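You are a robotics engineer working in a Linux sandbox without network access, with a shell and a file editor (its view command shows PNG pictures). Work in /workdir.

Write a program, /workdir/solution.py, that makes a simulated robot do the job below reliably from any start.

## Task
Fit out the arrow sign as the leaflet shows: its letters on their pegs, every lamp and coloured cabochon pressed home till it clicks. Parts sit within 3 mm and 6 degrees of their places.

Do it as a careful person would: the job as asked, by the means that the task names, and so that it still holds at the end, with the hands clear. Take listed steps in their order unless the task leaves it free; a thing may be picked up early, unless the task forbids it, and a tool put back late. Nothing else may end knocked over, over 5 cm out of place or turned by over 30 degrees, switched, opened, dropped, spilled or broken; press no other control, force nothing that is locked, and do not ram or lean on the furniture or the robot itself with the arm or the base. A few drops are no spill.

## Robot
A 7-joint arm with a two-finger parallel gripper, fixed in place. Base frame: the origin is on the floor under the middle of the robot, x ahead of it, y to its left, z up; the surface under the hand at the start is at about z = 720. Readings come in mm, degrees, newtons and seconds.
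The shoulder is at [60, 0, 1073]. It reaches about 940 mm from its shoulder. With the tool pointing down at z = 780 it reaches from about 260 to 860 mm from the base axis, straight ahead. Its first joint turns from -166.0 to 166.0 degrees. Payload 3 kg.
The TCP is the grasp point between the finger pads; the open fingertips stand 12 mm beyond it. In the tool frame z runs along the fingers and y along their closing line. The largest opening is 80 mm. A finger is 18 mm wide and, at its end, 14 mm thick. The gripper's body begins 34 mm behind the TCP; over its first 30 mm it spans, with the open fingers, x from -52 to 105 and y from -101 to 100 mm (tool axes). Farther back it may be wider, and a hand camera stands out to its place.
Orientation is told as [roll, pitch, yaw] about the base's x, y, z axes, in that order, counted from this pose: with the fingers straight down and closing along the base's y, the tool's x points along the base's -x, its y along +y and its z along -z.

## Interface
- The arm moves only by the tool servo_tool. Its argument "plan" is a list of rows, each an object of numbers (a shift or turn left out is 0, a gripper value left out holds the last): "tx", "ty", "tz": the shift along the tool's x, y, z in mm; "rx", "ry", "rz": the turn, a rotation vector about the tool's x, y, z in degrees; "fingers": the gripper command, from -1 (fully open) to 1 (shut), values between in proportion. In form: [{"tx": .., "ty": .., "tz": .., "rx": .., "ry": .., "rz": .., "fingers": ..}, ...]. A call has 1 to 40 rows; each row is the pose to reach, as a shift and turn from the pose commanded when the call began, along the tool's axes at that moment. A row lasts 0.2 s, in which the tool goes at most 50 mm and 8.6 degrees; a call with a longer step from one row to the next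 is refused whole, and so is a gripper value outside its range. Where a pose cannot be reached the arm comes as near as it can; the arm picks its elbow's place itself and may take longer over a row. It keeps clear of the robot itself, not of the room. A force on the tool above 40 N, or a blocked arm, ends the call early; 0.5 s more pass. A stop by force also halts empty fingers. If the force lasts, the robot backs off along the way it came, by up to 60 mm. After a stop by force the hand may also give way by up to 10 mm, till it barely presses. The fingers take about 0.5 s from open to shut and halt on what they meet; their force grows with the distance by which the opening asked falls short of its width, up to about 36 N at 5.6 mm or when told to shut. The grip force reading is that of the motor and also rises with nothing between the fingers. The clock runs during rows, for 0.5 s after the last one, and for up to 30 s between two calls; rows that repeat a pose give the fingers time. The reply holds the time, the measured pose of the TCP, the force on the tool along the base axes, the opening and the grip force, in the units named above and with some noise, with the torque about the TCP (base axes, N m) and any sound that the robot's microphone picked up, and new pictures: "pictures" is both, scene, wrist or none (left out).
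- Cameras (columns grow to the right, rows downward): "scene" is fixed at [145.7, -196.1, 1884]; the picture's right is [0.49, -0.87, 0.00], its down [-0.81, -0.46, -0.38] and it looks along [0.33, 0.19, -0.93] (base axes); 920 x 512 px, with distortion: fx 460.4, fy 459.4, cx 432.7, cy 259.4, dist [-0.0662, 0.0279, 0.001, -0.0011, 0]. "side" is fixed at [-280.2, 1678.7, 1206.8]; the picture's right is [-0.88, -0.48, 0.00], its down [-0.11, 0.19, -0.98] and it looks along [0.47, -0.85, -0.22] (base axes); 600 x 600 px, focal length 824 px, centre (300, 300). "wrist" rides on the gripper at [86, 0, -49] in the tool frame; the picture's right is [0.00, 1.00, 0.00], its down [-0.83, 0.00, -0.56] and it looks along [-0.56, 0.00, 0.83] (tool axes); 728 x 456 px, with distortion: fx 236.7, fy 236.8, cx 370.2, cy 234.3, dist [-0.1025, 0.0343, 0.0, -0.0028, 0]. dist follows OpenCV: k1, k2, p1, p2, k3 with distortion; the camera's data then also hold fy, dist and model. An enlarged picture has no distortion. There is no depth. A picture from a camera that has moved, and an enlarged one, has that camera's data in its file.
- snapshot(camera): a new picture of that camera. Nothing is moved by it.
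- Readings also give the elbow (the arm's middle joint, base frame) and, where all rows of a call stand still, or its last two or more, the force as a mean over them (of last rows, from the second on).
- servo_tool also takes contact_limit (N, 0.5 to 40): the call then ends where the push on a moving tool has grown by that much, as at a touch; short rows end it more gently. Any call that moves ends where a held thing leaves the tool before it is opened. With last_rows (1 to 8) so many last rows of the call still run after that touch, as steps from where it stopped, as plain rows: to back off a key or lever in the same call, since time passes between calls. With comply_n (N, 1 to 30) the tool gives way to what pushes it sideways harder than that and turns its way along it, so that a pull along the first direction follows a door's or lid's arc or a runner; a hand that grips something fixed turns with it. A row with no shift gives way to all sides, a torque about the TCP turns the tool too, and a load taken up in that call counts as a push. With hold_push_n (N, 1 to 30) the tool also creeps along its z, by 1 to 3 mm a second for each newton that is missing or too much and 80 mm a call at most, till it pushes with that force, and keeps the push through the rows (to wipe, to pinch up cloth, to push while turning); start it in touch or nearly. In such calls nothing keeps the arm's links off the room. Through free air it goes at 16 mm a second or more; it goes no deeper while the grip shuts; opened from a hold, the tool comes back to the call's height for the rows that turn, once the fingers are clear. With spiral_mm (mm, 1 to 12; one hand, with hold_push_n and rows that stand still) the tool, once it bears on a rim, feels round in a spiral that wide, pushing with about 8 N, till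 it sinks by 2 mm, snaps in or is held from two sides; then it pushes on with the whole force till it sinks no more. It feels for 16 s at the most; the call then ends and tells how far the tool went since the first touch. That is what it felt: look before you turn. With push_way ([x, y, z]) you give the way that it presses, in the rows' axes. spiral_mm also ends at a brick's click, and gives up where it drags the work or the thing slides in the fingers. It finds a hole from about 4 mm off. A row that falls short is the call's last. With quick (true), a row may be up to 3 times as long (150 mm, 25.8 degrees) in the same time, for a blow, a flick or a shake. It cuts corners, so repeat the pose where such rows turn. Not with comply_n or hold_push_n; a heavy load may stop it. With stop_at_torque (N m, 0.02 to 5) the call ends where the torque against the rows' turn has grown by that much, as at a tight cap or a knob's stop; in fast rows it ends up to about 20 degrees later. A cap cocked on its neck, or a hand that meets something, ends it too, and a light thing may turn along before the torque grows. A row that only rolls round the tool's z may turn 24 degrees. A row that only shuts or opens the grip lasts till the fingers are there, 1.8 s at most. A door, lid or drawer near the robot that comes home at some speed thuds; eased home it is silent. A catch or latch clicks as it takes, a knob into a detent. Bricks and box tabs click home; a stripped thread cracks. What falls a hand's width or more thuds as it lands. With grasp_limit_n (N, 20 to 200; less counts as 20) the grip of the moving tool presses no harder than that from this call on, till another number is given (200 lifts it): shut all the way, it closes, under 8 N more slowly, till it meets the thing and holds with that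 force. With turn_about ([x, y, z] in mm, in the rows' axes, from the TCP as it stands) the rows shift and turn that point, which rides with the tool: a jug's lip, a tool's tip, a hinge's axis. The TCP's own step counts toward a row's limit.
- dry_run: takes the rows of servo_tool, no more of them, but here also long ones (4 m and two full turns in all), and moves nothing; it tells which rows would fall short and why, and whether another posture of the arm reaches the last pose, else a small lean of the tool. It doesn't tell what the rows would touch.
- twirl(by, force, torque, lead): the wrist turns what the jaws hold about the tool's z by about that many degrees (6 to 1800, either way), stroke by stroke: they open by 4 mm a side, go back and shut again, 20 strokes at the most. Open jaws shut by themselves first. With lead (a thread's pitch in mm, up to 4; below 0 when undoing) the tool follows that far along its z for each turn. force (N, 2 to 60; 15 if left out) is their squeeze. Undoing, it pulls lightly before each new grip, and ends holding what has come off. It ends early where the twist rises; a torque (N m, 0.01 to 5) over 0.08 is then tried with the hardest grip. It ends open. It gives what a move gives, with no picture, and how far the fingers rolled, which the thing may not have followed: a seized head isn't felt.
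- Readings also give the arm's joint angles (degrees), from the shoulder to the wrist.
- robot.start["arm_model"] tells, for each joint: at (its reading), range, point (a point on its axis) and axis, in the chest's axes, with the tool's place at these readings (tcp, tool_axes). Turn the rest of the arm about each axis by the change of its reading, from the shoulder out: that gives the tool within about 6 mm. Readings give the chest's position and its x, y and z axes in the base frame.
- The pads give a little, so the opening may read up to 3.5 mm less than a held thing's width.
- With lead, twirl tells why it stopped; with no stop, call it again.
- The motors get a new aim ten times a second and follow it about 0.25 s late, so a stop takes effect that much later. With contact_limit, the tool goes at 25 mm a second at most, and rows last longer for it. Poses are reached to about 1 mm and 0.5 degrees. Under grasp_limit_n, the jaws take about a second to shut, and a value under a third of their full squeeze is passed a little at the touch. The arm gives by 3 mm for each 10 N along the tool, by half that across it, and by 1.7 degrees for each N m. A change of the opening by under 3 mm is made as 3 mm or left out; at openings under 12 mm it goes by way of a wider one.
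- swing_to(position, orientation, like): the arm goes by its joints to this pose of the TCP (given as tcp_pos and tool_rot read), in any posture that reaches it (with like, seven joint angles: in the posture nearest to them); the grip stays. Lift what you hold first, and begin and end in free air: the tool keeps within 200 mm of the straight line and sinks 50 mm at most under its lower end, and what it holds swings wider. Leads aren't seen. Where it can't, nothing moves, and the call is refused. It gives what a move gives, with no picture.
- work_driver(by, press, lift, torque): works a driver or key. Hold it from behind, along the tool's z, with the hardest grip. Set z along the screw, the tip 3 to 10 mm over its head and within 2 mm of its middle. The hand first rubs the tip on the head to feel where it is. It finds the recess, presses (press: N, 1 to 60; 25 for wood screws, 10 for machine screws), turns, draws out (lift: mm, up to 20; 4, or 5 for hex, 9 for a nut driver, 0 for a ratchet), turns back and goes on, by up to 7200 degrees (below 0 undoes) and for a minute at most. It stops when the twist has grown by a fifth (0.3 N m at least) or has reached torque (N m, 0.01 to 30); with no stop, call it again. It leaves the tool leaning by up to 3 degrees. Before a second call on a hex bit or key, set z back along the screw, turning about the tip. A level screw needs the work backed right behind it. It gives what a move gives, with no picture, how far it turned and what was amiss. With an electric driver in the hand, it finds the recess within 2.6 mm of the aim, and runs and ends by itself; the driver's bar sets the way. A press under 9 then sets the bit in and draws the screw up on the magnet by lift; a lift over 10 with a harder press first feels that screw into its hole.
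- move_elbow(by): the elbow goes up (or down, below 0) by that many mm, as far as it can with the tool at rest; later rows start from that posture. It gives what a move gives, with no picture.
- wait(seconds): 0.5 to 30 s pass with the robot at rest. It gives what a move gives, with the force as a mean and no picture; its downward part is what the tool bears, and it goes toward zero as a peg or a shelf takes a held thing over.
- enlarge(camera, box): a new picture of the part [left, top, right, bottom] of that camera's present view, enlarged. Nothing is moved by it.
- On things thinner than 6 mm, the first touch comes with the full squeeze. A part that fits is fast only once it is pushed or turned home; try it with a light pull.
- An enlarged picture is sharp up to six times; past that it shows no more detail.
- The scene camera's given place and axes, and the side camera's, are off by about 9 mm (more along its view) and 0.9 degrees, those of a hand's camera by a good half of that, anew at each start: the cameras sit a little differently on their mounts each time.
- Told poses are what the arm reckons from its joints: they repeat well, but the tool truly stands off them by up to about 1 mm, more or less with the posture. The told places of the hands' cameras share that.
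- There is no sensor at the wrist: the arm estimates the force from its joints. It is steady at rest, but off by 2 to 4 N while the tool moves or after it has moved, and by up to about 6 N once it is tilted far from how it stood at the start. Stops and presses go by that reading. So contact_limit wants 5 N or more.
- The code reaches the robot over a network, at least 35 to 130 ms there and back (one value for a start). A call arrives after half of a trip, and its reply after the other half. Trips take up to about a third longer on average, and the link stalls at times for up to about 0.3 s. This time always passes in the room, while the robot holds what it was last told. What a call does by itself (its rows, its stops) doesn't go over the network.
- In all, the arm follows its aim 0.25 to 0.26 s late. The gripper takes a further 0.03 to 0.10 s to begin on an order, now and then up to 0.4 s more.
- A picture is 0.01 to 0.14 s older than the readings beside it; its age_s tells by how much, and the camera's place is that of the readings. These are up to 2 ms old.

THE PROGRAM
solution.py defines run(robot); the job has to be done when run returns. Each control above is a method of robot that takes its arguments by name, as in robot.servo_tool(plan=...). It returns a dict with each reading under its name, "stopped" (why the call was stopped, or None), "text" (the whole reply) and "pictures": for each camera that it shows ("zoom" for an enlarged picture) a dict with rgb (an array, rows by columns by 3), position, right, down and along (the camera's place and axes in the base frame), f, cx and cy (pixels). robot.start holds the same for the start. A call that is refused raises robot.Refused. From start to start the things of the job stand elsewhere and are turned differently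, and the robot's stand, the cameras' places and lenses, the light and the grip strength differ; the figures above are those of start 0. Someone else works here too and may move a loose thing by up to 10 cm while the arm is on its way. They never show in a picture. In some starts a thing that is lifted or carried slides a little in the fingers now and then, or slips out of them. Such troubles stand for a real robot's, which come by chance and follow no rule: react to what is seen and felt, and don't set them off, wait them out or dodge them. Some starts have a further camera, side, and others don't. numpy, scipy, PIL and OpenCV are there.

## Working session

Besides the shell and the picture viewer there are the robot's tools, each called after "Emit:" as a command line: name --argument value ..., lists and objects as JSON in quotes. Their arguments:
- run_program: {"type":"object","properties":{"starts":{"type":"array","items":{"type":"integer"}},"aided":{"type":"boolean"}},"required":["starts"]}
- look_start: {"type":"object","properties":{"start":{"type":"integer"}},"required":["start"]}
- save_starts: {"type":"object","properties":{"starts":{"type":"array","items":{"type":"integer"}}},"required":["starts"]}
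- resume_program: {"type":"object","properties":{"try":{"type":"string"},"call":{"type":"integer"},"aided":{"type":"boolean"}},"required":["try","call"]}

Start 0 reads:
time: 0.0
tcp_pos: [336.6, 414.0, 981.2]
tool_rot: [0.0, 0.0, 0.0]
force: [0.0, 0.0, 0.0]
ft_torque: [0.0, 0.0, 0.0]
width: 80.0
gripper_force: 0.0
joint angles: [54.2, -1.6, 2.1, 134.8, 0.1, 46.7, 56.2]
elbow: [101.1, 62.0, 1391.0]
chest position: [-0.1, 0.1, 1073.0]
chest axes: [[1.0, 0.0, 0.0], [0.0, 1.0, 0.0], [0.0, 0.0, 1.0]]
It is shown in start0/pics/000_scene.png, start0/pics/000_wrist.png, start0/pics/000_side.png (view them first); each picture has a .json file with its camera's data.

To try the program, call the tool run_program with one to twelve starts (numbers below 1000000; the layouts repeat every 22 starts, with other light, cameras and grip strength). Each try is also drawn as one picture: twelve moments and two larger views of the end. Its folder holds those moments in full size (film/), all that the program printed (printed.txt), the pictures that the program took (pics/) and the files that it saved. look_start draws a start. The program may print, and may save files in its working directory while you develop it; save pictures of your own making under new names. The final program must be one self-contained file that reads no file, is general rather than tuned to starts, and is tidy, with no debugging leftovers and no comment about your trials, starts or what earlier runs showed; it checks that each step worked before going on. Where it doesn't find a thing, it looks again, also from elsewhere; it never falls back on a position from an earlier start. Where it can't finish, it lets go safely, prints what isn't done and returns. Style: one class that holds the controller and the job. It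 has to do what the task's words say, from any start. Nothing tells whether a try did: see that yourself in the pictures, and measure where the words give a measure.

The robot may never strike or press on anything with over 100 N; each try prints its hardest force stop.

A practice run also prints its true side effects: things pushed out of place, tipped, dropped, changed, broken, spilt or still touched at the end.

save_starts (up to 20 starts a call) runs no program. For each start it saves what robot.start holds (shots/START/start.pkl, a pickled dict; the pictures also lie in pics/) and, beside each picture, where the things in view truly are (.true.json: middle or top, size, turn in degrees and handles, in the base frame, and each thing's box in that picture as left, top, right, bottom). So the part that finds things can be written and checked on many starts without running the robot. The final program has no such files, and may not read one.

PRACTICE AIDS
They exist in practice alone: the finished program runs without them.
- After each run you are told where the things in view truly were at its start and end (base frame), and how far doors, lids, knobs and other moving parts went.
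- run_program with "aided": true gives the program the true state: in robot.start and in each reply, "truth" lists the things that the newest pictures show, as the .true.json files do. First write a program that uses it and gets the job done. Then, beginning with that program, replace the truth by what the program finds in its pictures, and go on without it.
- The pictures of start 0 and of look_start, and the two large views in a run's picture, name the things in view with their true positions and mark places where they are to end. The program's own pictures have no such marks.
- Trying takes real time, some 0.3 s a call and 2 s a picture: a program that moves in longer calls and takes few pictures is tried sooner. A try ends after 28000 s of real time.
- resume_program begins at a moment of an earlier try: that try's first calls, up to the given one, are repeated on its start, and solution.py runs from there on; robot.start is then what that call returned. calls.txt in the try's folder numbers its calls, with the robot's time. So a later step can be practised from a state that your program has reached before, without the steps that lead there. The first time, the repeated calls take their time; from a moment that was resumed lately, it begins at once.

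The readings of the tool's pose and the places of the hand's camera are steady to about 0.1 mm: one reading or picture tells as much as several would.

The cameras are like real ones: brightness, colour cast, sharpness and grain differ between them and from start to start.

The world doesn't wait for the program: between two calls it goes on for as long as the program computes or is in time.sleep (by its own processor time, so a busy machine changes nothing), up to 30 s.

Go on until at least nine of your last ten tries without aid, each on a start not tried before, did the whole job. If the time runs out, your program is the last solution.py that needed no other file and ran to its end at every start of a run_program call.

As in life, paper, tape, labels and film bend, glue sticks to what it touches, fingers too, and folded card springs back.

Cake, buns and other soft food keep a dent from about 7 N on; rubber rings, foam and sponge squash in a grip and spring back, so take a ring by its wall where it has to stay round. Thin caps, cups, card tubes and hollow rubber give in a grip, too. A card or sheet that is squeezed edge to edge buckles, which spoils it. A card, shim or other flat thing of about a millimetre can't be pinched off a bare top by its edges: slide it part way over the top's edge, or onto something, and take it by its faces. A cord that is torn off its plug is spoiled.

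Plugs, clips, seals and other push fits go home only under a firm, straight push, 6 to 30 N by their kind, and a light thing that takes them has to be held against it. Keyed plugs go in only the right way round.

```bash
cd /workdir; ls -laR . | head -50; for f in start0/pics/*.json; do echo $f; cat $f; echo; done; nproc; free -g; python3 -c "import cv2, numpy, scipy; print(cv2.__version__, numpy.__version__, scipy.__version__)"
```

```text
.:
total 16
drwxr-xr-x  4 agent agent 4096 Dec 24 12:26 .
drwxr-xr-x 22 root  root  4096 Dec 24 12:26 ..
drwxr-xr-x  2 agent agent 4096 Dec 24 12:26 pics
drwxr-xr-x  3 agent agent 4096 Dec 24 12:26 start0

./pics:
total 8
drwxr-xr-x 2 agent agent 4096 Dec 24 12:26 .
drwxr-xr-x 4 agent agent 4096 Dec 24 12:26 ..

./start0:
total 12
drwxr-xr-x 3 agent agent 4096 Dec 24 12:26 .
drwxr-xr-x 4 agent agent 4096 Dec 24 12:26 ..
drwxr-xr-x 2 agent agent 4096 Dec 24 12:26 pics

./start0/pics:
total 1804
drwxr-xr-x 2 agent agent   4096 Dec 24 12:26 .
drwxr-xr-x 3 agent agent   4096 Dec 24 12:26 ..
-rw-r--r-- 1 agent agent    275 Jan  1  1970 000_scene.json
-rw-r--r-- 1 agent agent 743091 Jan  1  1970 000_scene.png
-rw-r--r-- 1 agent agent    198 Jan  1  1970 000_side.json
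-rw-r--r-- 1 agent agent 542853 Jan  1  1970 000_side.png
-rw-r--r-- 1 agent agent    269 Jan  1  1970 000_wrist.json
-rw-r--r-- 1 agent agent 534064 Jan  1  1970 000_wrist.png
start0/pics/000_scene.json
{"position": [145.7, -196.1, 1884.0], "right": [0.4919, -0.8706, 0.0], "down": [-0.8057, -0.4552, -0.3791], "along": [0.3301, 0.1865, -0.9254], "f": 460.4, "cx": 432.7, "cy": 259.4, "fy": 459.4, "dist": [-0.0662, 0.0279, 0.001, -0.0011, 0], "model": "radial", "age_s": 0.047}
start0/pics/000_side.json
{"position": [-280.2, 1678.7, 1206.8], "right": [-0.8753, -0.4836, 0.0], "down": [-0.107, 0.1937, -0.9752], "along": [0.4716, -0.8536, -0.2213], "f": 824.2, "cx": 300.0, "cy": 300.0, "age_s": 0.052}
start0/pics/000_wrist.json
{"position": [251.8, 414.2, 1030.4], "right": [-0.0012, 1.0, 0.0003], "down": [0.8259, 0.0008, 0.5638], "along": [0.5638, 0.0009, -0.8259], "f": 236.7, "cx": 370.2, "cy": 234.3, "fy": 236.8, "dist": [-0.1025, 0.0343, 0.0, -0.0028, 0], "model": "radial", "age_s": 0.022}
2
               total        used        free      shared  buff/cache   available
Mem:               3           0           3           0           0           3
Swap:              0           0           0
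4.12.0 2.3.5 1.16.1
```

View /workdir/start0/pics/000_scene.png

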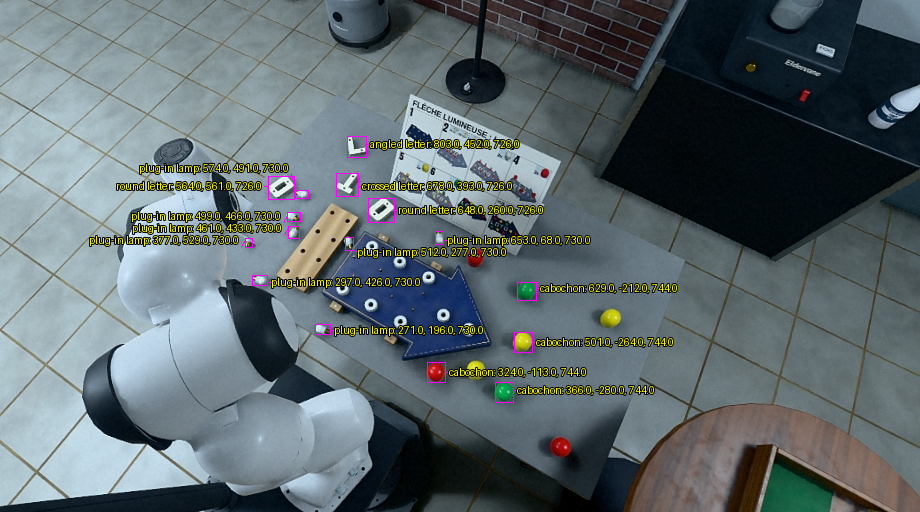

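View /workdir/start0/pics/000_wrist.png

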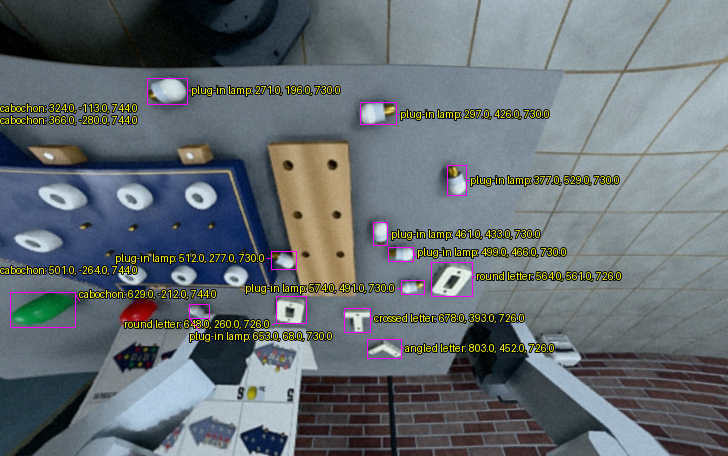

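View /workdir/start0/pics/000_side.png

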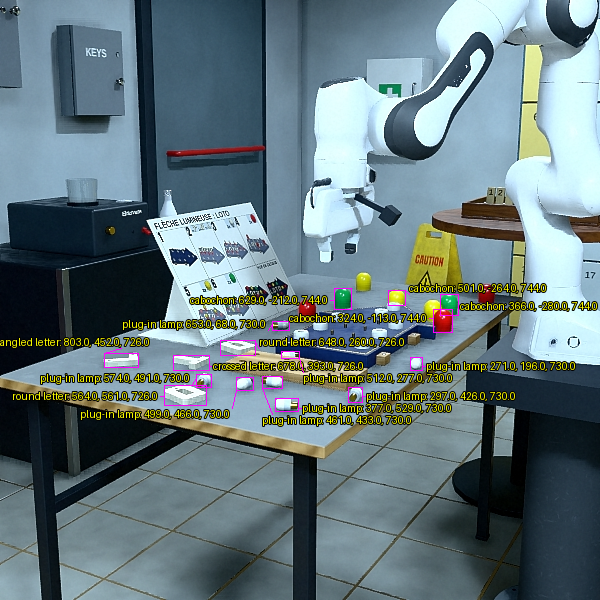

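Emit:
save_starts --starts '[0,1,2,3,4,5,6,7,8,9,10,11,12,13,14,15,16,17,18,19]'

```text
shots/0: start.pkl, pics/000_scene.true.json, pics/000_wrist.true.json, pics/000_side.true.json
shots/1: start.pkl, pics/000_scene.true.json, pics/000_wrist.true.json, pics/000_side.true.json
shots/2: start.pkl, pics/000_scene.true.json, pics/000_wrist.true.json, pics/000_side.true.json
shots/3: start.pkl, pics/000_scene.true.json, pics/000_wrist.true.json, pics/000_side.true.json
shots/4: start.pkl, pics/000_scene.true.json, pics/000_wrist.true.json, pics/000_side.true.json
shots/5: start.pkl, pics/000_scene.true.json, pics/000_wrist.true.json, pics/000_side.true.json
shots/6: start.pkl, pics/000_scene.true.json, pics/000_wrist.true.json, pics/000_side.true.json
shots/7: start.pkl, pics/000_scene.true.json, pics/000_wrist.true.json, pics/000_side.true.json
shots/8: start.pkl, pics/000_scene.true.json, pics/000_wrist.true.json, pics/000_side.true.json
shots/9: start.pkl, pics/000_scene.true.json, pics/000_wrist.true.json, pics/000_side.true.json
shots/10: start.pkl, pics/000_scene.true.json, pics/000_wrist.true.json, pics/000_side.true.json
shots/11: start.pkl, pics/000_scene.true.json, pics/000_wrist.true.json, pics/000_side.true.json
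shots/12: start.pkl, pics/000_scene.true.json, pics/000_wrist.true.json, pics/000_side.true.json
shots/13: start.pkl, pics/000_scene.true.json, pics/000_wrist.true.json, pics/000_side.true.json
shots/14: start.pkl, pics/000_scene.true.json, pics/000_wrist.true.json, pics/000_side.true.json
shots/15: start.pkl, pics/000_scene.true.json, pics/000_wrist.true.json, pics/000_side.true.json
shots/16: start.pkl, pics/000_scene.true.json, pics/000_wrist.true.json, pics/000_side.true.json
shots/17: start.pkl, pics/000_scene.true.json, pics/000_wrist.true.json, pics/000_side.true.json
shots/18: start.pkl, pics/000_scene.true.json, pics/000_wrist.true.json, pics/000_side.true.json
shots/19: start.pkl, pics/000_scene.true.json, pics/000_wrist.true.json, pics/000_side.true.json
```

```bash
cd /workdir; ls -la shots/0 shots/0/pics; cat shots/0/pics/000_scene.true.json; echo; python3 -c "
import pickle
s=pickle.load(open('shots/0/start.pkl','rb'))
for k,v in s.items():
    if k=='pictures':
        for c,p in v.items(): print(c,{a:(b if a!='rgb' else b.shape) for a,b in p.items()})
    else: print(k,v)
"
```

```text
shots/0:
total 3424
drwxr-xr-x  3 agent agent    4096 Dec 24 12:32 .
drwxr-xr-x 22 agent agent    4096 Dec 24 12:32 ..
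drwxr-xr-x  2 agent agent    4096 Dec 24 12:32 pics
-rw-r--r--  1 agent agent 3492257 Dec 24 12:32 start.pkl

shots/0/pics:
total 1832
drwxr-xr-x 2 agent agent   4096 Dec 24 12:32 .
drwxr-xr-x 3 agent agent   4096 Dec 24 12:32 ..
-rw-r--r-- 1 agent agent    275 Jan  1  1970 000_scene.json
-rw-r--r-- 1 agent agent 748139 Jan  1  1970 000_scene.png
-rw-r--r-- 1 agent agent   2760 Jan  1  1970 000_scene.true.json
-rw-r--r-- 1 agent agent    198 Jan  1  1970 000_side.json
-rw-r--r-- 1 agent agent 550574 Jan  1  1970 000_side.png
-rw-r--r-- 1 agent agent   2760 Jan  1  1970 000_side.true.json
-rw-r--r-- 1 agent agent    269 Jan  1  1970 000_wrist.json
-rw-r--r-- 1 agent agent 538977 Jan  1  1970 000_wrist.png
-rw-r--r-- 1 agent agent   2759 Jan  1  1970 000_wrist.true.json
{"time_s": 0.0, "things": [{"name": "angled letter", "centre": [803.0, 452.0, 726.0], "size": [50.0, 66.0, 12.0], "yaw": -48.0, "tilt": 0, "foot_top_z": [720.0, 732.0], "box": [347, 136, 366, 157]}, {"name": "round letter", "centre": [564.0, 561.0, 726.0], "size": [50.0, 66.0, 12.0], "yaw": 72.0, "tilt": 0, "foot_top_z": [720.0, 732.0], "box": [268, 176, 294, 199]}, {"name": "crossed letter", "centre": [678.0, 393.0, 726.0], "size": [50.0, 66.0, 12.0], "yaw": 91.0, "tilt": 0, "foot_top_z": [720.0, 732.0], "box": [336, 173, 358, 196]}, {"name": "round letter", "centre": [648.0, 260.0, 726.0], "size": [50.0, 66.0, 12.0], "yaw": 74.0, "tilt": 0, "foot_top_z": [720.0, 732.0], "box": [368, 198, 394, 222]}, {"name": "plug-in lamp", "centre": [297.0, 426.0, 730.0], "size": [21.0, 21.0, 39.0], "yaw": 177.0, "tilt": 88, "foot_top_z": [717.0, 743.0], "box": [252, 275, 267, 285]}, {"name": "plug-in lamp", "centre": [574.0, 491.0, 730.0], "size": [21.0, 21.0, 39.0], "yaw": 179.0, "tilt": 88, "foot_top_z": [717.0, 743.0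], "box": [295, 190, 308, 198]}, {"name": "plug-in lamp", "centre": [512.0, 277.0, 730.0], "size": [21.0, 21.0, 39.0], "yaw": 159.0, "tilt": 88, "foot_top_z": [717.0, 743.0], "box": [345, 237, 353, 250]}, {"name": "plug-in lamp", "centre": [499.0, 466.0, 730.0], "size": [21.0, 21.0, 39.0], "yaw": -169.0, "tilt": 88, "foot_top_z": [717.0, 743.0], "box": [287, 212, 300, 221]}, {"name": "plug-in lamp", "centre": [461.0, 433.0, 730.0], "size": [21.0, 21.0, 39.0], "yaw": 82.0, "tilt": 88, "foot_top_z": [717.0, 743.0], "box": [288, 226, 299, 238]}, {"name": "plug-in lamp", "centre": [653.0, 68.0, 730.0], "size": [21.0, 21.0, 39.0], "yaw": 115.0, "tilt": 88, "foot_top_z": [717.0, 743.0], "box": [435, 231, 443, 244]}, {"name": "plug-in lamp", "centre": [271.0, 196.0, 730.0], "size": [21.0, 21.0, 39.0], "yaw": -155.0, "tilt": 88, "foot_top_z": [717.0, 743.0], "box": [315, 324, 330, 334]}, {"name": "plug-in lamp", "centre": [377.0, 529.0, 730.0], "size": [21.0, 21.0, 39.0], "yaw": 129.0, "tilt": 88, "foot_top_z": [717.0, 743.0], "box": [245, 238, 252, 247]}, {"name": "cabochon", "centre": [324.0, -113.0, 744.0], "size": [43.0, 43.0, 48.0], "yaw": -157.0, "tilt": 0, "foot_top_z": [720.0, 768.0], "box": [427, 362, 445, 382]}, {"name": "cabochon", "centre": [501.0, -264.0, 744.0], "size": [43.0, 43.0, 48.0], "yaw": 160.0, "tilt": 0, "foot_top_z": [720.0, 768.0], "box": [514, 332, 532, 352]}, {"name": "cabochon", "centre": [629.0, -212.0, 744.0], "size": [43.0, 43.0, 48.0], "yaw": 76.0, "tilt": 0, "foot_top_z": [720.0, 768.0], "box": [517, 282, 536, 300]}, {"name": "cabochon", "centre": [366.0, -280.0, 744.0], "size": [43.0, 43.0, 48.0], "yaw": -107.0, "tilt": 0, "foot_top_z": [720.0, 768.0], "box": [495, 382, 513, 402]}]}
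stopped None
text time: 0.0
tcp_pos: [336.6, 414.0, 981.2]
tool_rot: [0.0, 0.0, 0.0]
force: [0.0, 0.0, 0.0]
ft_torque: [0.0, 0.0, 0.0]
width: 80.0
gripper_force: 0.0
joint angles: [54.2, -1.6, 2.1, 134.8, 0.1, 46.7, 56.2]
elbow: [101.1, 62.0, 1391.0]
chest position: [-0.1, 0.1, 1073.0]
chest axes: [[1.0, 0.0, 0.0], [0.0, 1.0, 0.0], [0.0, 0.0, 1.0]]
time 0.0
tcp_pos [336.6, 414.0, 981.2]
tool_rot [0.0, 0.0, 0.0]
force [0.0, 0.0, 0.0]
ft_torque [0.0, 0.0, 0.0]
width 80.0
gripper_force 0.0
joint angles [54.2, -1.6, 2.1, 134.8, 0.1, 46.7, 56.2]
elbow [101.1, 62.0, 1391.0]
chest position [-0.1, 0.1, 1073.0]
chest axes [[1.0, 0.0, 0.0], [0.0, 1.0, 0.0], [0.0, 0.0, 1.0]]
scene {'position': array([ 145.7, -196.1, 1884. ]), 'right': array([ 0.4919, -0.8706,  0.    ]), 'down': array([-0.8057, -0.4552, -0.3791]), 'along': array([ 0.3301,  0.1865, -0.9254]), 'f': 460.4, 'cx': 432.7, 'cy': 259.4, 'fy': 459.4, 'dist': array([-0.0662,  0.0279,  0.001 , -0.0011,  0.    ]), 'model': 'radial', 'age_s': 0.047, 'rgb': (512, 920, 3)}
wrist {'position': array([ 251.8,  414.2, 1030.4]), 'right': array([-1.2e-03,  1.0e+00,  3.0e-04]), 'down': array([8.259e-01, 8.000e-04, 5.638e-01]), 'along': array([ 0.5638,  0.0009, -0.8259]), 'f': 236.7, 'cx': 370.2, 'cy': 234.3, 'fy': 236.8, 'dist': array([-0.1025,  0.0343,  0.    , -0.0028,  0.    ]), 'model': 'radial', 'age_s': 0.022, 'rgb': (456, 728, 3)}
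side {'position': array([-280.2, 1678.7, 1206.8]), 'right': array([-0.8753, -0.4836,  0.    ]), 'down': array([-0.107 ,  0.1937, -0.9752]), 'along': array([ 0.4716, -0.8536, -0.2213]), 'f': 824.2, 'cx': 300.0, 'cy': 300.0, 'age_s': 0.052, 'rgb': (600, 600, 3)}
arm_model {'at': [54.19, -1.58, 2.08, 134.83, 0.05, 46.71, 56.19], 'range': [[-164.0, 164.0], [-99.0, 99.0], [-164.0, 164.0], [6.0, 174.0], [-164.0, 164.0], [-33.0, 179.0], [-209.0, 119.0]], 'point': [[60.0, 0.0, 0.0], [60.0, 0.0, 0.0], [54.9, -7.1, 315.9], [100.7, 61.5, 318.2], [287.6, 341.0, 115.1], [287.6, 341.0, 115.1], [336.6, 414.2, 8.2]], 'axis': [[0.0, 0.0, 1.0], [-0.811, 0.5851, 0.0], [-0.0161, -0.0223, 0.9996], [-0.8316, 0.5553, -0.001], [0.405, 0.6053, -0.6852], [-0.8313, 0.5559, -0.0003], [0.0006, 0.0004, -1.0]], 'slides': [False, False, False, False, False, False, False], 'tcp': [336.6, 414.2, -91.8], 'tool_axes': [[-1.0, -0.0007, -0.0006], [-0.0007, 1.0, 0.0004], [0.0006, 0.0004, -1.0]]}
```

Emit:
save_starts --starts '[20,21,22,23,24,25,26,27,28,29,30,31,32,33,34,35,36,37,38,39]'

```text
shots/20: start.pkl, pics/000_scene.true.json, pics/000_wrist.true.json, pics/000_side.true.json
shots/21: start.pkl, pics/000_scene.true.json, pics/000_wrist.true.json, pics/000_side.true.json
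shots/22: start.pkl, pics/000_scene.true.json, pics/000_wrist.true.json, pics/000_side.true.json
shots/23: start.pkl, pics/000_scene.true.json, pics/000_wrist.true.json, pics/000_side.true.json
shots/24: start.pkl, pics/000_scene.true.json, pics/000_wrist.true.json, pics/000_side.true.json
shots/25: start.pkl, pics/000_scene.true.json, pics/000_wrist.true.json, pics/000_side.true.json
shots/26: start.pkl, pics/000_scene.true.json, pics/000_wrist.true.json, pics/000_side.true.json
shots/27: start.pkl, pics/000_scene.true.json, pics/000_wrist.true.json, pics/000_side.true.json
shots/28: start.pkl, pics/000_scene.true.json, pics/000_wrist.true.json, pics/000_side.true.json
shots/29: start.pkl, pics/000_scene.true.json, pics/000_wrist.true.json, pics/000_side.true.json
shots/30: start.pkl, pics/000_scene.true.json, pics/000_wrist.true.json, pics/000_side.true.json
shots/31: start.pkl, pics/000_scene.true.json, pics/000_wrist.true.json, pics/000_side.true.json
shots/32: start.pkl, pics/000_scene.true.json, pics/000_wrist.true.json, pics/000_side.true.json
shots/33: start.pkl, pics/000_scene.true.json, pics/000_wrist.true.json, pics/000_side.true.json
shots/34: start.pkl, pics/000_scene.true.json, pics/000_wrist.true.json, pics/000_side.true.json
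shots/35: start.pkl, pics/000_scene.true.json, pics/000_wrist.true.json, pics/000_side.true.json
shots/36: start.pkl, pics/000_scene.true.json, pics/000_wrist.true.json, pics/000_side.true.json
shots/37: start.pkl, pics/000_scene.true.json, pics/000_wrist.true.json, pics/000_side.true.json
shots/38: start.pkl, pics/000_scene.true.json, pics/000_wrist.true.json, pics/000_side.true.json
shots/39: start.pkl, pics/000_scene.true.json, pics/000_wrist.true.json, pics/000_side.true.json
```

```bash
cd /workdir; mkdir -p v; cat > mont.py <<'E'
import sys,cv2,numpy as np
def mont(files,out,cols,scale=1.0,crop=None,labels=None):
    ims=[]
    for i,f in enumerate(files):
        im=cv2.imread(f) if isinstance(f,str) else f
        if crop: im=im[crop[1]:crop[3],crop[0]:crop[2]]
        im=cv2.resize(im,None,fx=scale,fy=scale,interpolation=cv2.INTER_CUBIC if scale>1 else cv2.INTER_AREA)
        if labels: cv2.putText(im,str(labels[i]),(4,18),0,0.6,(0,255,255),2)
        ims.append(im)
    h=max(i.shape[0] for i in ims); w=max(i.shape[1] for i in ims)
    rows=(len(ims)+cols-1)//cols
    M=np.zeros((rows*h,cols*w,3),np.uint8)
    for k,im in enumerate(ims):
        M[(k//cols)*h:(k//cols)*h+im.shape[0],(k%cols)*w:(k%cols)*w+im.shape[1]]=im
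    cv2.imwrite(out,M)
E
python3 -c "
from mont import *
mont([f'shots/{i}/pics/000_scene.png' for i in range(1,7)],'v/a.png',2,1.0,labels=range(1,7))
mont([f'shots/{i}/pics/000_scene.png' for i in range(7,23)],'v/b.png',4,0.54,labels=range(7,23))
"
```

```text
(no output)
```

View /workdir/v/a.png

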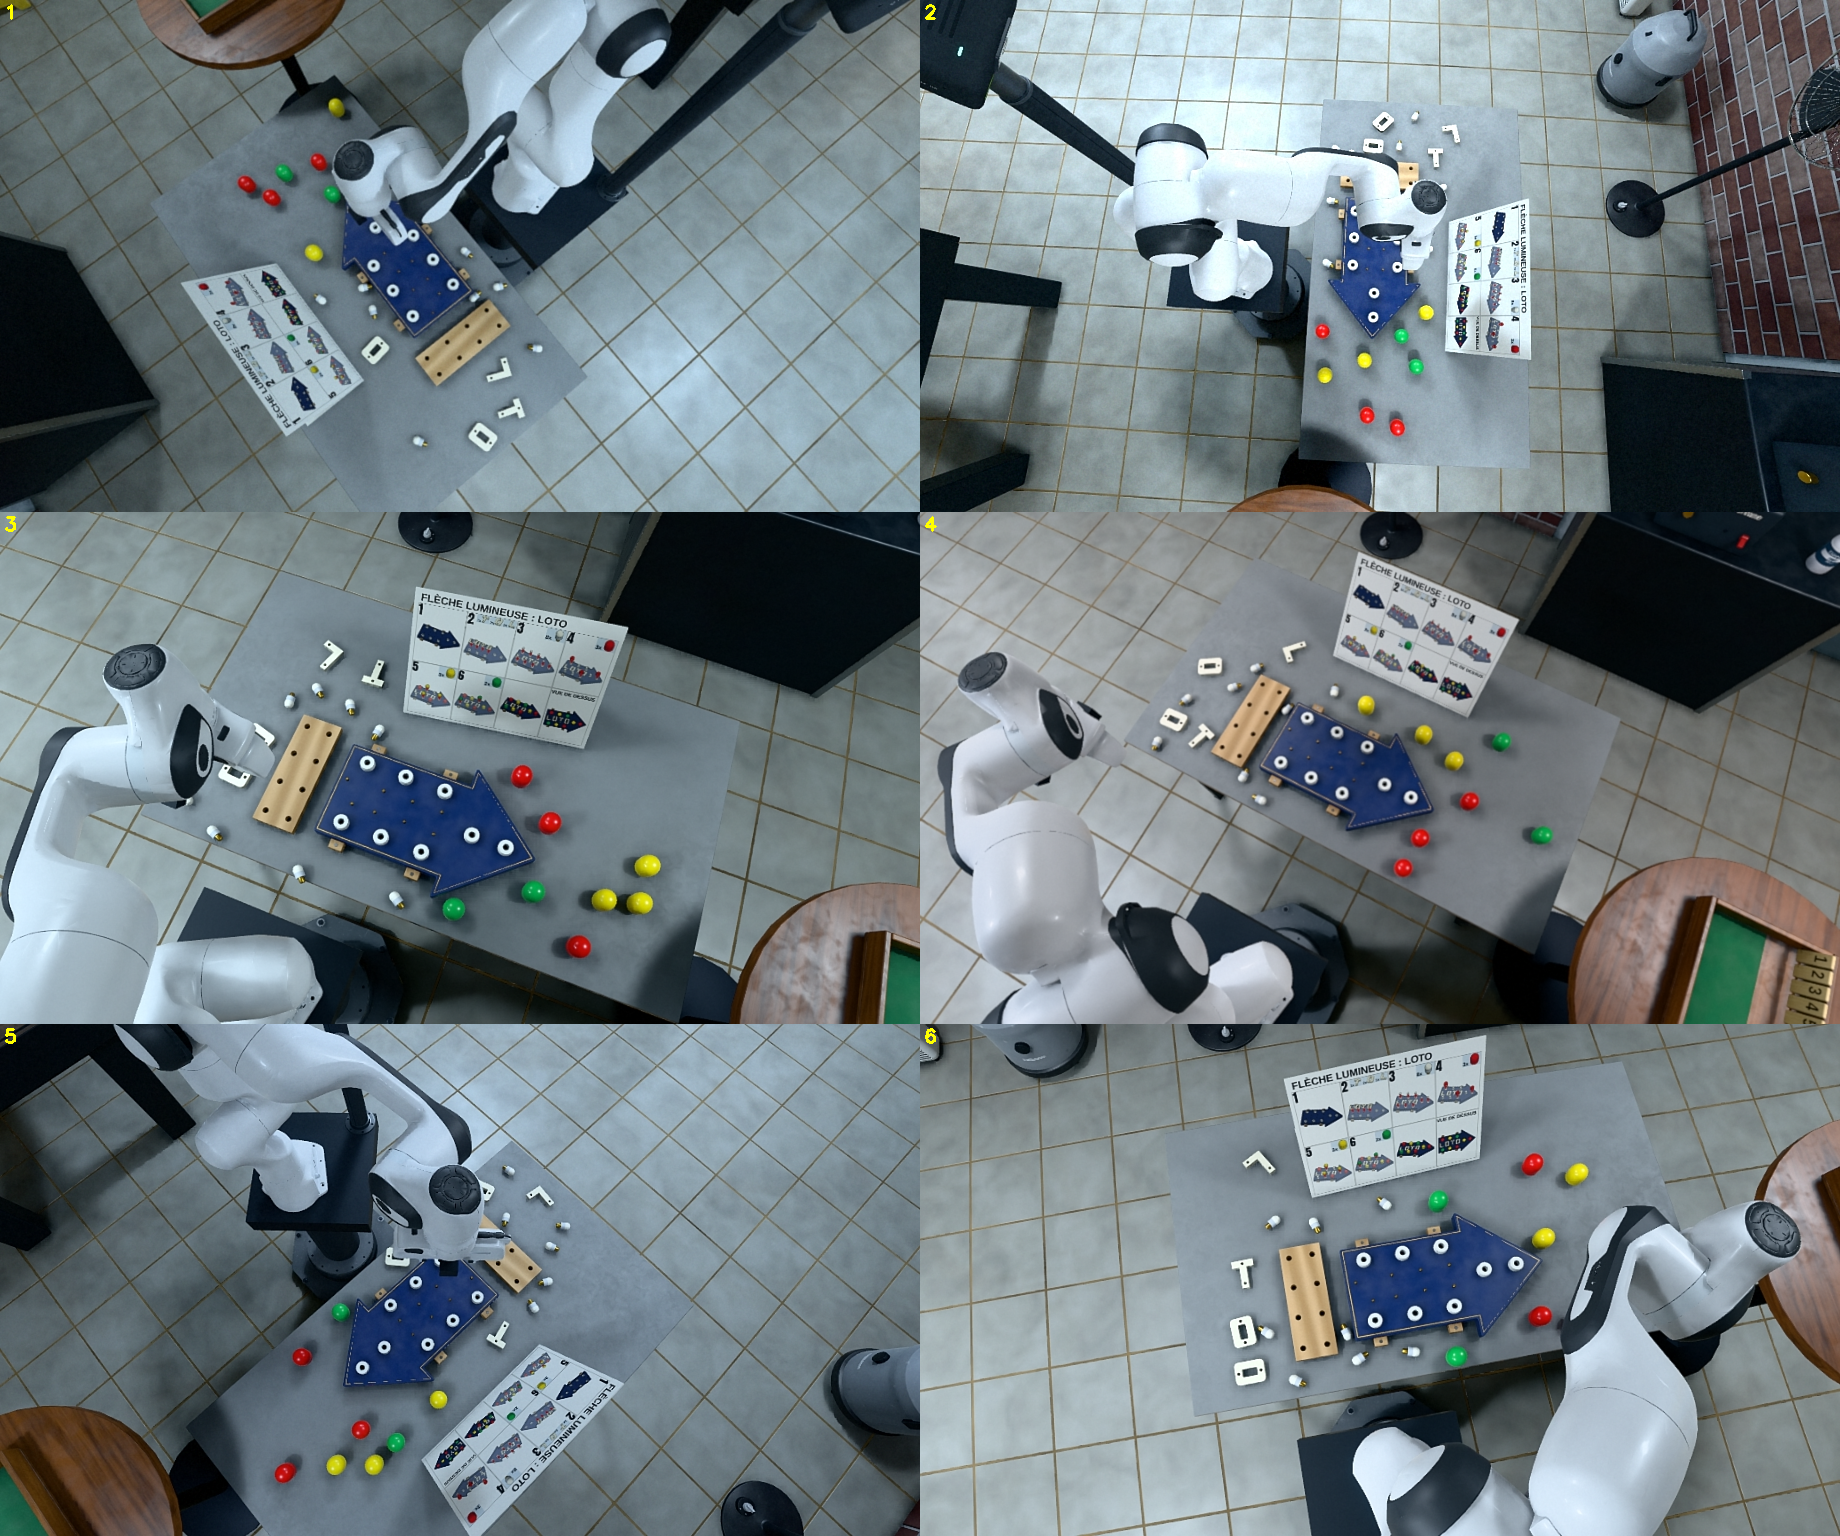

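View /workdir/v/b.png

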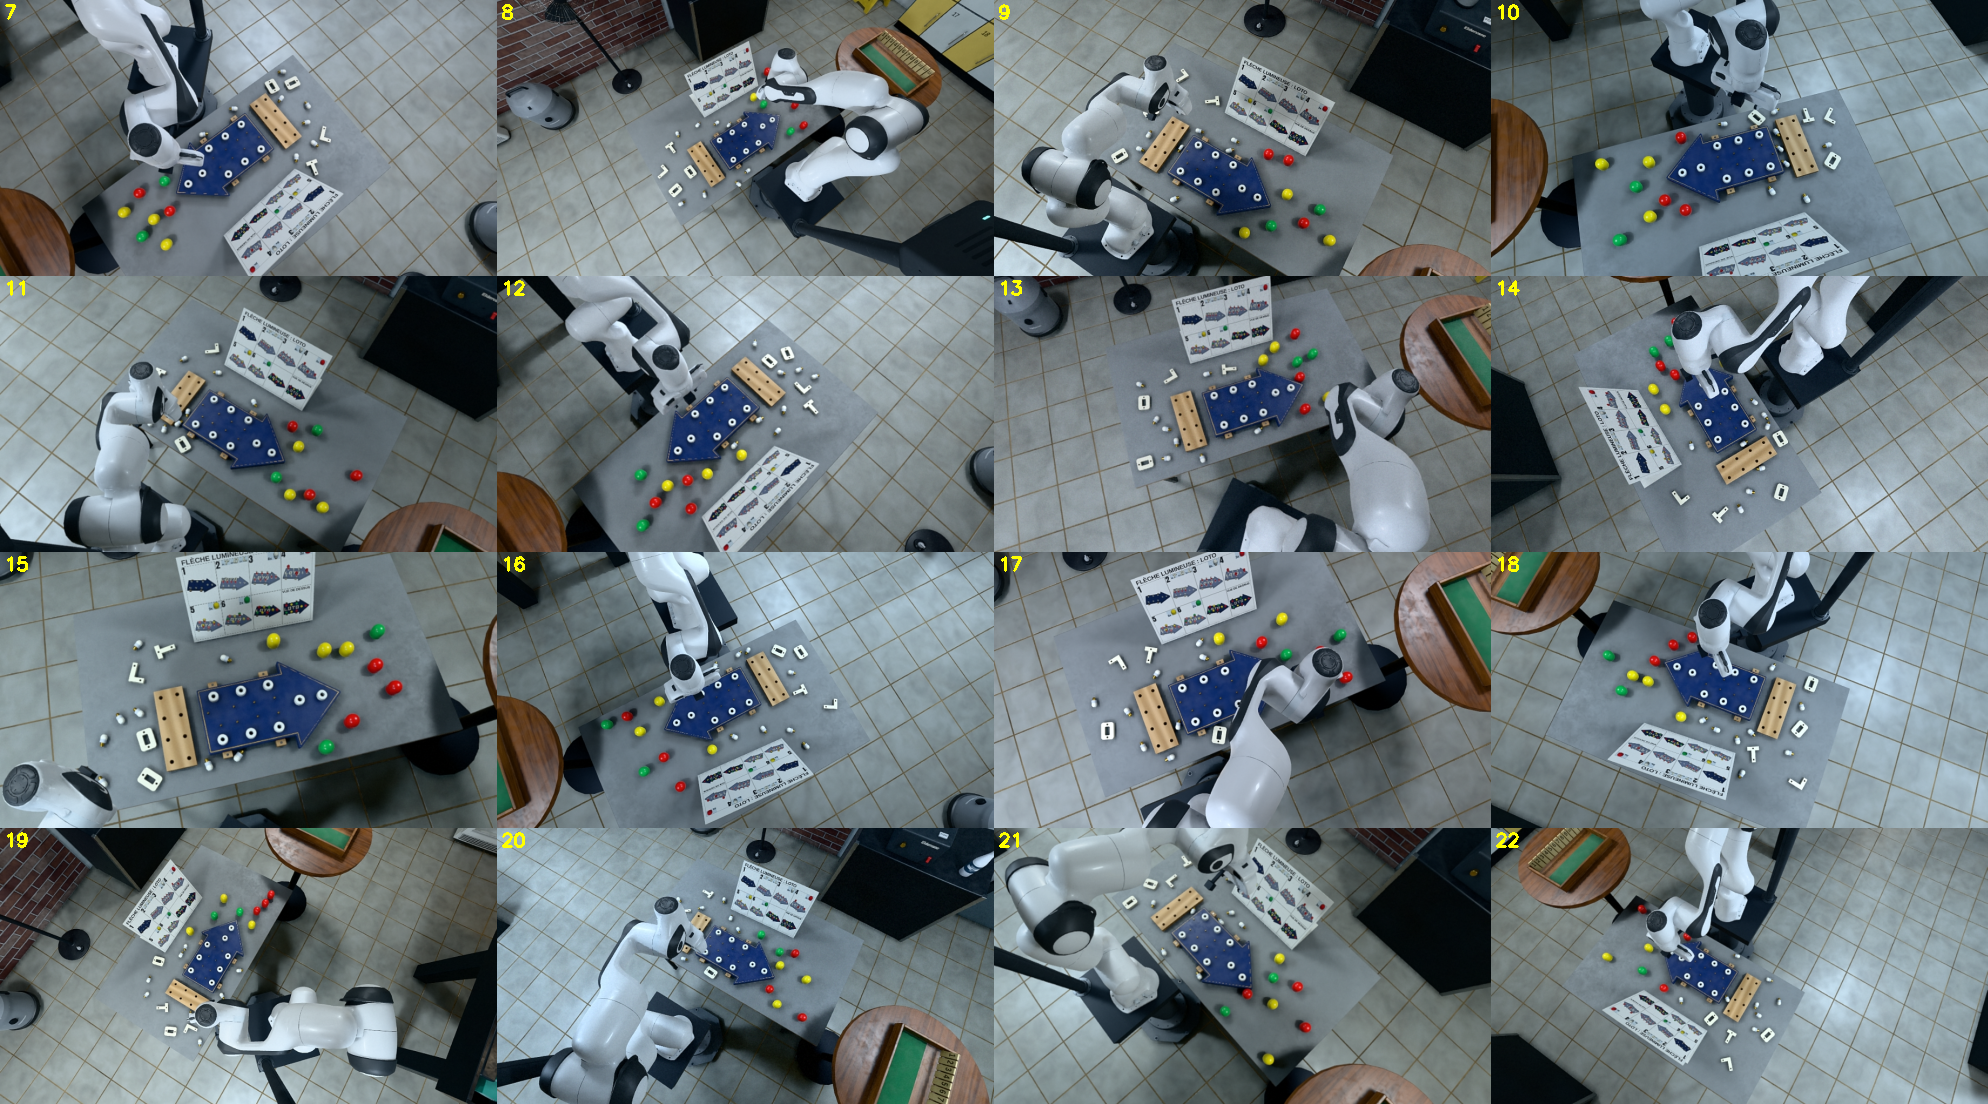

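```bash
cd /workdir; cat > stats.py <<'E'
import pickle,json,numpy as np,glob
for i in range(40):
    s=pickle.load(open(f'shots/{i}/start.pkl','rb'))
    P=s['pictures']
    t=json.load(open(f'shots/{i}/pics/000_scene.true.json'))['things']
    names={}
    for x in t: names[x['name']]=names.get(x['name'],0)+1
    w=P['wrist'];sc=P['scene']
    print(i,s['tcp_pos'],s['tool_rot'],s['chest position'],list(P),'scene',sc['position'],sc['f'],sc['rgb'].shape,'wr',w['f'],w['rgb'].shape, 'z',min(x['foot_top_z'][0] for x in t if 'lamp' not in x['name']), len(t))
print(names)
E
python3 stats.py; python3 -c "
import json
for i in range(22):
  for c in ['scene','wrist','side']:
    try: t=json.load(open(f'shots/{i}/pics/000_{c}.true.json'))['things']
    except: continue
    print(i,c,sorted(set(x['name'] for x in t)),len(t))
" | head -20
```

```text
0 [336.6, 414.0, 981.2] [0.0, 0.0, 0.0] [-0.1, 0.1, 1073.0] ['scene', 'wrist', 'side'] scene [ 145.7 -196.1 1884. ] 460.4 (512, 920, 3) wr 236.7 (456, 728, 3) z 720.0 16
1 [445.0, -109.4, 995.5] [0.0, 0.0, 0.1] [0.1, -0.0, 1073.0] ['scene', 'wrist', 'side'] scene [ 522.4  194.8 1921.9] 425.9 (512, 920, 3) wr 236.7 (456, 728, 3) z 720.0 16
2 [526.4, 73.8, 978.9] [0.0, 0.0, -0.1] [-0.1, 0.1, 1073.0] ['scene', 'wrist', 'side'] scene [ 392.1 -182.5 1943.8] 384.7 (512, 920, 3) wr 236.7 (456, 728, 3) z 720.0 16
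3 [357.5, 153.5, 1061.4] [0.0, 0.0, 0.0] [0.0, 0.0, 1072.9] ['scene', 'wrist', 'side'] scene [ 170.5 -266.5 1879.5] 551.4 (512, 920, 3) wr 236.7 (456, 728, 3) z 720.0 16
4 [327.3, 454.1, 1075.0] [0.1, 0.0, 0.0] [0.0, -0.0, 1073.2] ['scene', 'wrist', 'side'] scene [ 273.9 -134.3 1895.3] 465.5 (512, 920, 3) wr 236.7 (456, 728, 3) z 720.0 16
5 [361.0, 427.3, 1070.1] [0.0, 0.1, 0.0] [0.0, -0.0, 1073.1] ['scene', 'wrist', 'side'] scene [ 624.5  408.4 1866.9] 437.6 (512, 920, 3) wr 236.7 (456, 728, 3) z 720.0 16
6 [322.5, -408.1, 1070.4] [0.0, 0.0, 0.0] [0.0, 0.1, 1072.9] ['scene', 'wrist', 'side'] scene [ 225.3   77.2 1863.6] 511.7 (512, 920, 3) wr 236.7 (456, 728, 3) z 720.0 16
7 [492.5, 218.5, 1069.0] [0.0, 0.1, 0.0] [0.0, 0.2, 1073.0] ['scene', 'wrist', 'side'] scene [ 582.7  421.6 1899.2] 492.7 (512, 920, 3) wr 236.7 (456, 728, 3) z 720.0 16
8 [478.5, -80.4, 969.8] [0.0, 0.0, 0.0] [-0.1, 0.1, 1072.9] ['scene', 'wrist', 'side'] scene [ 143.2  428.5 1863.9] 370.8 (512, 920, 3) wr 236.7 (456, 728, 3) z 720.0 16
9 [480.4, 68.0, 1011.0] [0.0, 0.0, 0.0] [-0.2, -0.0, 1073.1] ['scene', 'wrist', 'side'] scene [  36.6 -457.  2231.3] 668.9 (512, 920, 3) wr 236.7 (456, 728, 3) z 720.0 16
10 [324.1, 420.3, 1078.5] [0.0, 0.0, 0.0] [-0.0, -0.0, 1073.0] ['scene', 'wrist', 'side'] scene [ 722.9  578.9 1836.9] 526.5 (512, 920, 3) wr 236.7 (456, 728, 3) z 720.0 16
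11 [392.9, 230.4, 1006.3] [0.0, 0.0, 0.0] [0.1, 0.1, 1073.0] ['scene', 'wrist', 'side'] scene [  90.3 -266.6 2221.3] 675.5 (512, 920, 3) wr 236.7 (456, 728, 3) z 720.0 16
12 [484.8, 19.3, 975.0] [0.0, 0.0, 0.0] [0.0, 0.0, 1072.9] ['scene', 'wrist', 'side'] scene [ 851.   -98.6 1859.1] 491.2 (512, 920, 3) wr 236.7 (456, 728, 3) z 720.0 16
13 [500.8, -48.8, 1007.7] [0.0, 0.0, 0.0] [0.1, -0.2, 1072.9] ['scene', 'wrist', 'side'] scene [  89.9  211.9 1820.5] 479.7 (512, 920, 3) wr 236.7 (456, 728, 3) z 720.0 16
14 [533.0, -9.6, 1073.2] [0.0, 0.0, -0.1] [0.1, 0.1, 1072.9] ['scene', 'wrist', 'side'] scene [ 625.1  320.5 1841.9] 451.9 (512, 920, 3) wr 236.7 (456, 728, 3) z 720.0 16
15 [33.1, 527.3, 976.2] [0.0, -0.1, 0.1] [-0.1, 0.1, 1073.0] ['scene', 'wrist', 'side'] scene [ 199.5  204.1 1860.4] 674.8 (512, 920, 3) wr 236.7 (456, 728, 3) z 720.0 16
16 [465.9, -134.6, 995.0] [0.0, 0.0, 0.0] [0.1, 0.2, 1072.9] ['scene', 'wrist', 'side'] scene [ 719.9 -121.  1951.1] 488.5 (512, 920, 3) wr 236.7 (456, 728, 3) z 720.0 16
17 [337.0, -443.7, 1004.5] [0.0, 0.0, 0.0] [0.1, 0.1, 1073.2] ['scene', 'wrist', 'side'] scene [ 263.2 -184.8 1906.2] 568.3 (512, 920, 3) wr 236.7 (456, 728, 3) z 720.0 16
18 [409.4, 260.5, 1057.3] [0.0, 0.0, -0.1] [0.0, -0.1, 1072.9] ['scene', 'wrist', 'side'] scene [ 511.5  547.  1942.9] 509.7 (512, 920, 3) wr 236.7 (456, 728, 3) z 720.0 16
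19 [174.1, 344.7, 990.0] [0.0, 0.1, 0.0] [-0.0, -0.0, 1073.1] ['scene', 'wrist', 'side'] scene [ 180.6  254.1 1900.8] 381.7 (512, 920, 3) wr 236.7 (456, 728, 3) z 720.0 16
20 [397.2, 102.9, 1070.3] [0.0, 0.0, 0.0] [-0.1, 0.0, 1072.9] ['scene', 'wrist', 'side'] scene [ 193.2 -251.5 1871.4] 397.8 (512, 920, 3) wr 236.7 (456, 728, 3) z 720.0 16
21 [548.0, -46.5, 1079.4] [0.0, 0.0, 0.0] [0.1, 0.2, 1073.1] ['scene', 'wrist', 'side'] scene [ 178.4 -443.6 1871.6] 464.6 (512, 920, 3) wr 236.7 (456, 728, 3) z 720.0 16
22 [485.1, -16.6, 1013.0] [0.0, 0.0, 0.0] [0.0, -0.1, 1072.9] ['scene', 'wrist', 'side'] scene [ 660.6  323.5 1903.7] 397.8 (512, 920, 3) wr 236.7 (456, 728, 3) z 720.0 16
23 [420.6, -240.9, 1052.6] [0.1, 0.0, -0.2] [0.1, 0.1, 1072.8] ['scene', 'wrist', 'side'] scene [ 236.    75.1 1936.4] 398.8 (512, 920, 3) wr 236.7 (456, 728, 3) z 720.0 16
24 [421.6, 87.4, 1062.5] [0.0, 0.0, 0.0] [0.0, 0.1, 1073.0] ['scene', 'wrist', 'side'] scene [ 610.8  115.7 1946.5] 396.3 (512, 920, 3) wr 236.7 (456, 728, 3) z 720.0 16
25 [466.2, 297.8, 1025.5] [0.0, 0.0, 0.0] [-0.2, 0.1, 1073.1] ['scene', 'wrist', 'side'] scene [ 152.8 -411.  1844.8] 465.1 (512, 920, 3) wr 236.7 (456, 728, 3) z 720.0 16
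26 [498.8, -36.0, 1001.0] [0.0, 0.0, 0.1] [0.2, 0.2, 1073.0] ['scene', 'wrist', 'side'] scene [ 379.1  272.1 1906.6] 475.8 (512, 920, 3) wr 236.7 (456, 728, 3) z 720.0 16
27 [362.7, 321.8, 1056.3] [0.0, 0.0, 0.0] [0.0, -0.1, 1073.1] ['scene', 'wrist', 'side'] scene [ 421.4  552.4 1873.1] 578.0 (512, 920, 3) wr 236.7 (456, 728, 3) z 720.0 16
28 [493.9, 176.1, 1044.9] [0.1, -0.1, -0.2] [0.2, 0.1, 1073.0] ['scene', 'wrist', 'side'] scene [ 263.6 -342.4 1872.4] 422.1 (512, 920, 3) wr 236.7 (456, 728, 3) z 720.0 16
29 [178.1, 363.7, 1010.5] [0.2, -0.1, 0.0] [0.1, 0.2, 1072.9] ['scene', 'wrist', 'side'] scene [ 132.3  114.2 1861.3] 619.8 (512, 920, 3) wr 236.7 (456, 728, 3) z 720.0 16
30 [440.7, 331.6, 1036.8] [0.0, 0.1, 0.0] [0.2, 0.1, 1072.8] ['scene', 'wrist', 'side'] scene [ 694.4  131.3 1885.1] 510.3 (512, 920, 3) wr 236.7 (456, 728, 3) z 720.0 16
31 [479.8, 71.9, 1000.7] [0.0, 0.0, 0.0] [-0.2, -0.0, 1073.0] ['scene', 'wrist', 'side'] scene [ 315.5 -516.3 2280.7] 530.8 (512, 920, 3) wr 236.7 (456, 728, 3) z 720.0 16
32 [391.0, 126.0, 1025.8] [-0.1, -0.1, -0.2] [-0.1, 0.1, 1072.9] ['scene', 'wrist', 'side'] scene [ 162.4  375.8 1875.3] 437.6 (512, 920, 3) wr 236.7 (456, 728, 3) z 720.0 16
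33 [420.1, 16.2, 1042.9] [0.0, 0.1, 0.1] [0.0, 0.0, 1073.0] ['scene', 'wrist', 'side'] scene [ 656.5  313.  2259.2] 547.5 (512, 920, 3) wr 236.7 (456, 728, 3) z 720.0 16
34 [461.7, -3.7, 988.5] [0.0, -0.1, 0.0] [0.1, 0.1, 1072.9] ['scene', 'wrist', 'side'] scene [ 349.2  362.8 1836.8] 564.1 (512, 920, 3) wr 236.7 (456, 728, 3) z 720.0 16
35 [428.1, 294.1, 1040.5] [0.0, 0.0, 0.0] [-0.1, 0.0, 1073.0] ['scene', 'wrist', 'side'] scene [ 878.   328.3 2142.4] 548.4 (512, 920, 3) wr 236.7 (456, 728, 3) z 720.0 16
36 [347.3, 339.2, 1079.1] [0.0, 0.0, 0.0] [0.1, 0.1, 1072.8] ['scene', 'wrist', 'side'] scene [ 230.1 -171.8 1828. ] 457.3 (512, 920, 3) wr 236.7 (456, 728, 3) z 720.0 16
37 [10.1, 488.8, 1067.5] [0.0, 0.1, 0.0] [0.1, -0.1, 1072.9] ['scene', 'wrist', 'side'] scene [ 116.5  196.7 1832.7] 628.9 (512, 920, 3) wr 236.7 (456, 728, 3) z 720.0 16
38 [435.5, -316.1, 971.1] [0.0, 0.0, -0.1] [-0.1, 0.0, 1073.0] ['scene', 'wrist', 'side'] scene [ 267.5  -34.6 1951.2] 675.5 (512, 920, 3) wr 236.7 (456, 728, 3) z 720.0 16
39 [415.1, -124.3, 1054.3] [0.0, 0.1, 0.1] [-0.0, -0.2, 1072.9] ['scene', 'wrist', 'side'] scene [ 728.6 -341.7 1885. ] 636.4 (512, 920, 3) wr 236.7 (456, 728, 3) z 720.0 16
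{'angled letter': 1, 'round letter': 2, 'crossed letter': 1, 'plug-in lamp': 8, 'cabochon': 4}
0 scene ['angled letter', 'cabochon', 'crossed letter', 'plug-in lamp', 'round letter'] 16
0 wrist ['angled letter', 'cabochon', 'crossed letter', 'plug-in lamp', 'round letter'] 16
0 side ['angled letter', 'cabochon', 'crossed letter', 'plug-in lamp', 'round letter'] 16
1 scene ['angled letter', 'cabochon', 'crossed letter', 'plug-in lamp', 'round letter'] 16
1 wrist ['angled letter', 'cabochon', 'crossed letter', 'plug-in lamp', 'round letter'] 16
1 side ['angled letter', 'cabochon', 'crossed letter', 'plug-in lamp', 'round letter'] 16
2 scene ['angled letter', 'cabochon', 'crossed letter', 'plug-in lamp', 'round letter'] 16
2 wrist ['angled letter', 'cabochon', 'crossed letter', 'plug-in lamp', 'round letter'] 16
2 side ['angled letter', 'cabochon', 'crossed letter', 'plug-in lamp', 'round letter'] 16
3 scene ['angled letter', 'cabochon', 'crossed letter', 'plug-in lamp', 'round letter'] 16
3 wrist ['angled letter', 'cabochon', 'crossed letter', 'plug-in lamp', 'round letter'] 16
3 side ['angled letter', 'cabochon', 'crossed letter', 'plug-in lamp', 'round letter'] 16
4 scene ['angled letter', 'cabochon', 'crossed letter', 'plug-in lamp', 'round letter'] 16
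4 wrist ['angled letter', 'cabochon', 'crossed letter', 'plug-in lamp', 'round letter'] 16
4 side ['angled letter', 'cabochon', 'crossed letter', 'plug-in lamp', 'round letter'] 16
5 scene ['angled letter', 'cabochon', 'crossed letter', 'plug-in lamp', 'round letter'] 16
5 wrist ['angled letter', 'cabochon', 'crossed letter', 'plug-in lamp', 'round letter'] 16
5 side ['angled letter', 'cabochon', 'crossed letter', 'plug-in lamp', 'round letter'] 16
6 scene ['angled letter', 'cabochon', 'crossed letter', 'plug-in lamp', 'round letter'] 16
6 wrist ['angled letter', 'cabochon', 'crossed letter', 'plug-in lamp', 'round letter'] 16
```

```bash
cd /workdir; cat > solution.py <<'E'
import numpy as np, cv2
def run(robot):
    def z(name,box,cam='scene'):
        r=robot.enlarge(camera=cam,box=box)
        p=r['pictures']['zoom']
        print(name,{k:(v if k!='rgb' else v.shape) for k,v in p.items()})
        print(r['text'])
    z('leaf',[395,65,640,245])
    z('l1',[400,70,520,160])
    z('l2',[510,85,635,175])
    z('l3',[395,135,510,225])
    z('l4',[495,150,615,240])
    z('sign',[305,220,545,400])
    z('sign1',[305,225,425,315])
    z('rack',[235,190,365,330])
    z('lamp',[270,120,400,230])
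E
```

```text
(no output)
```

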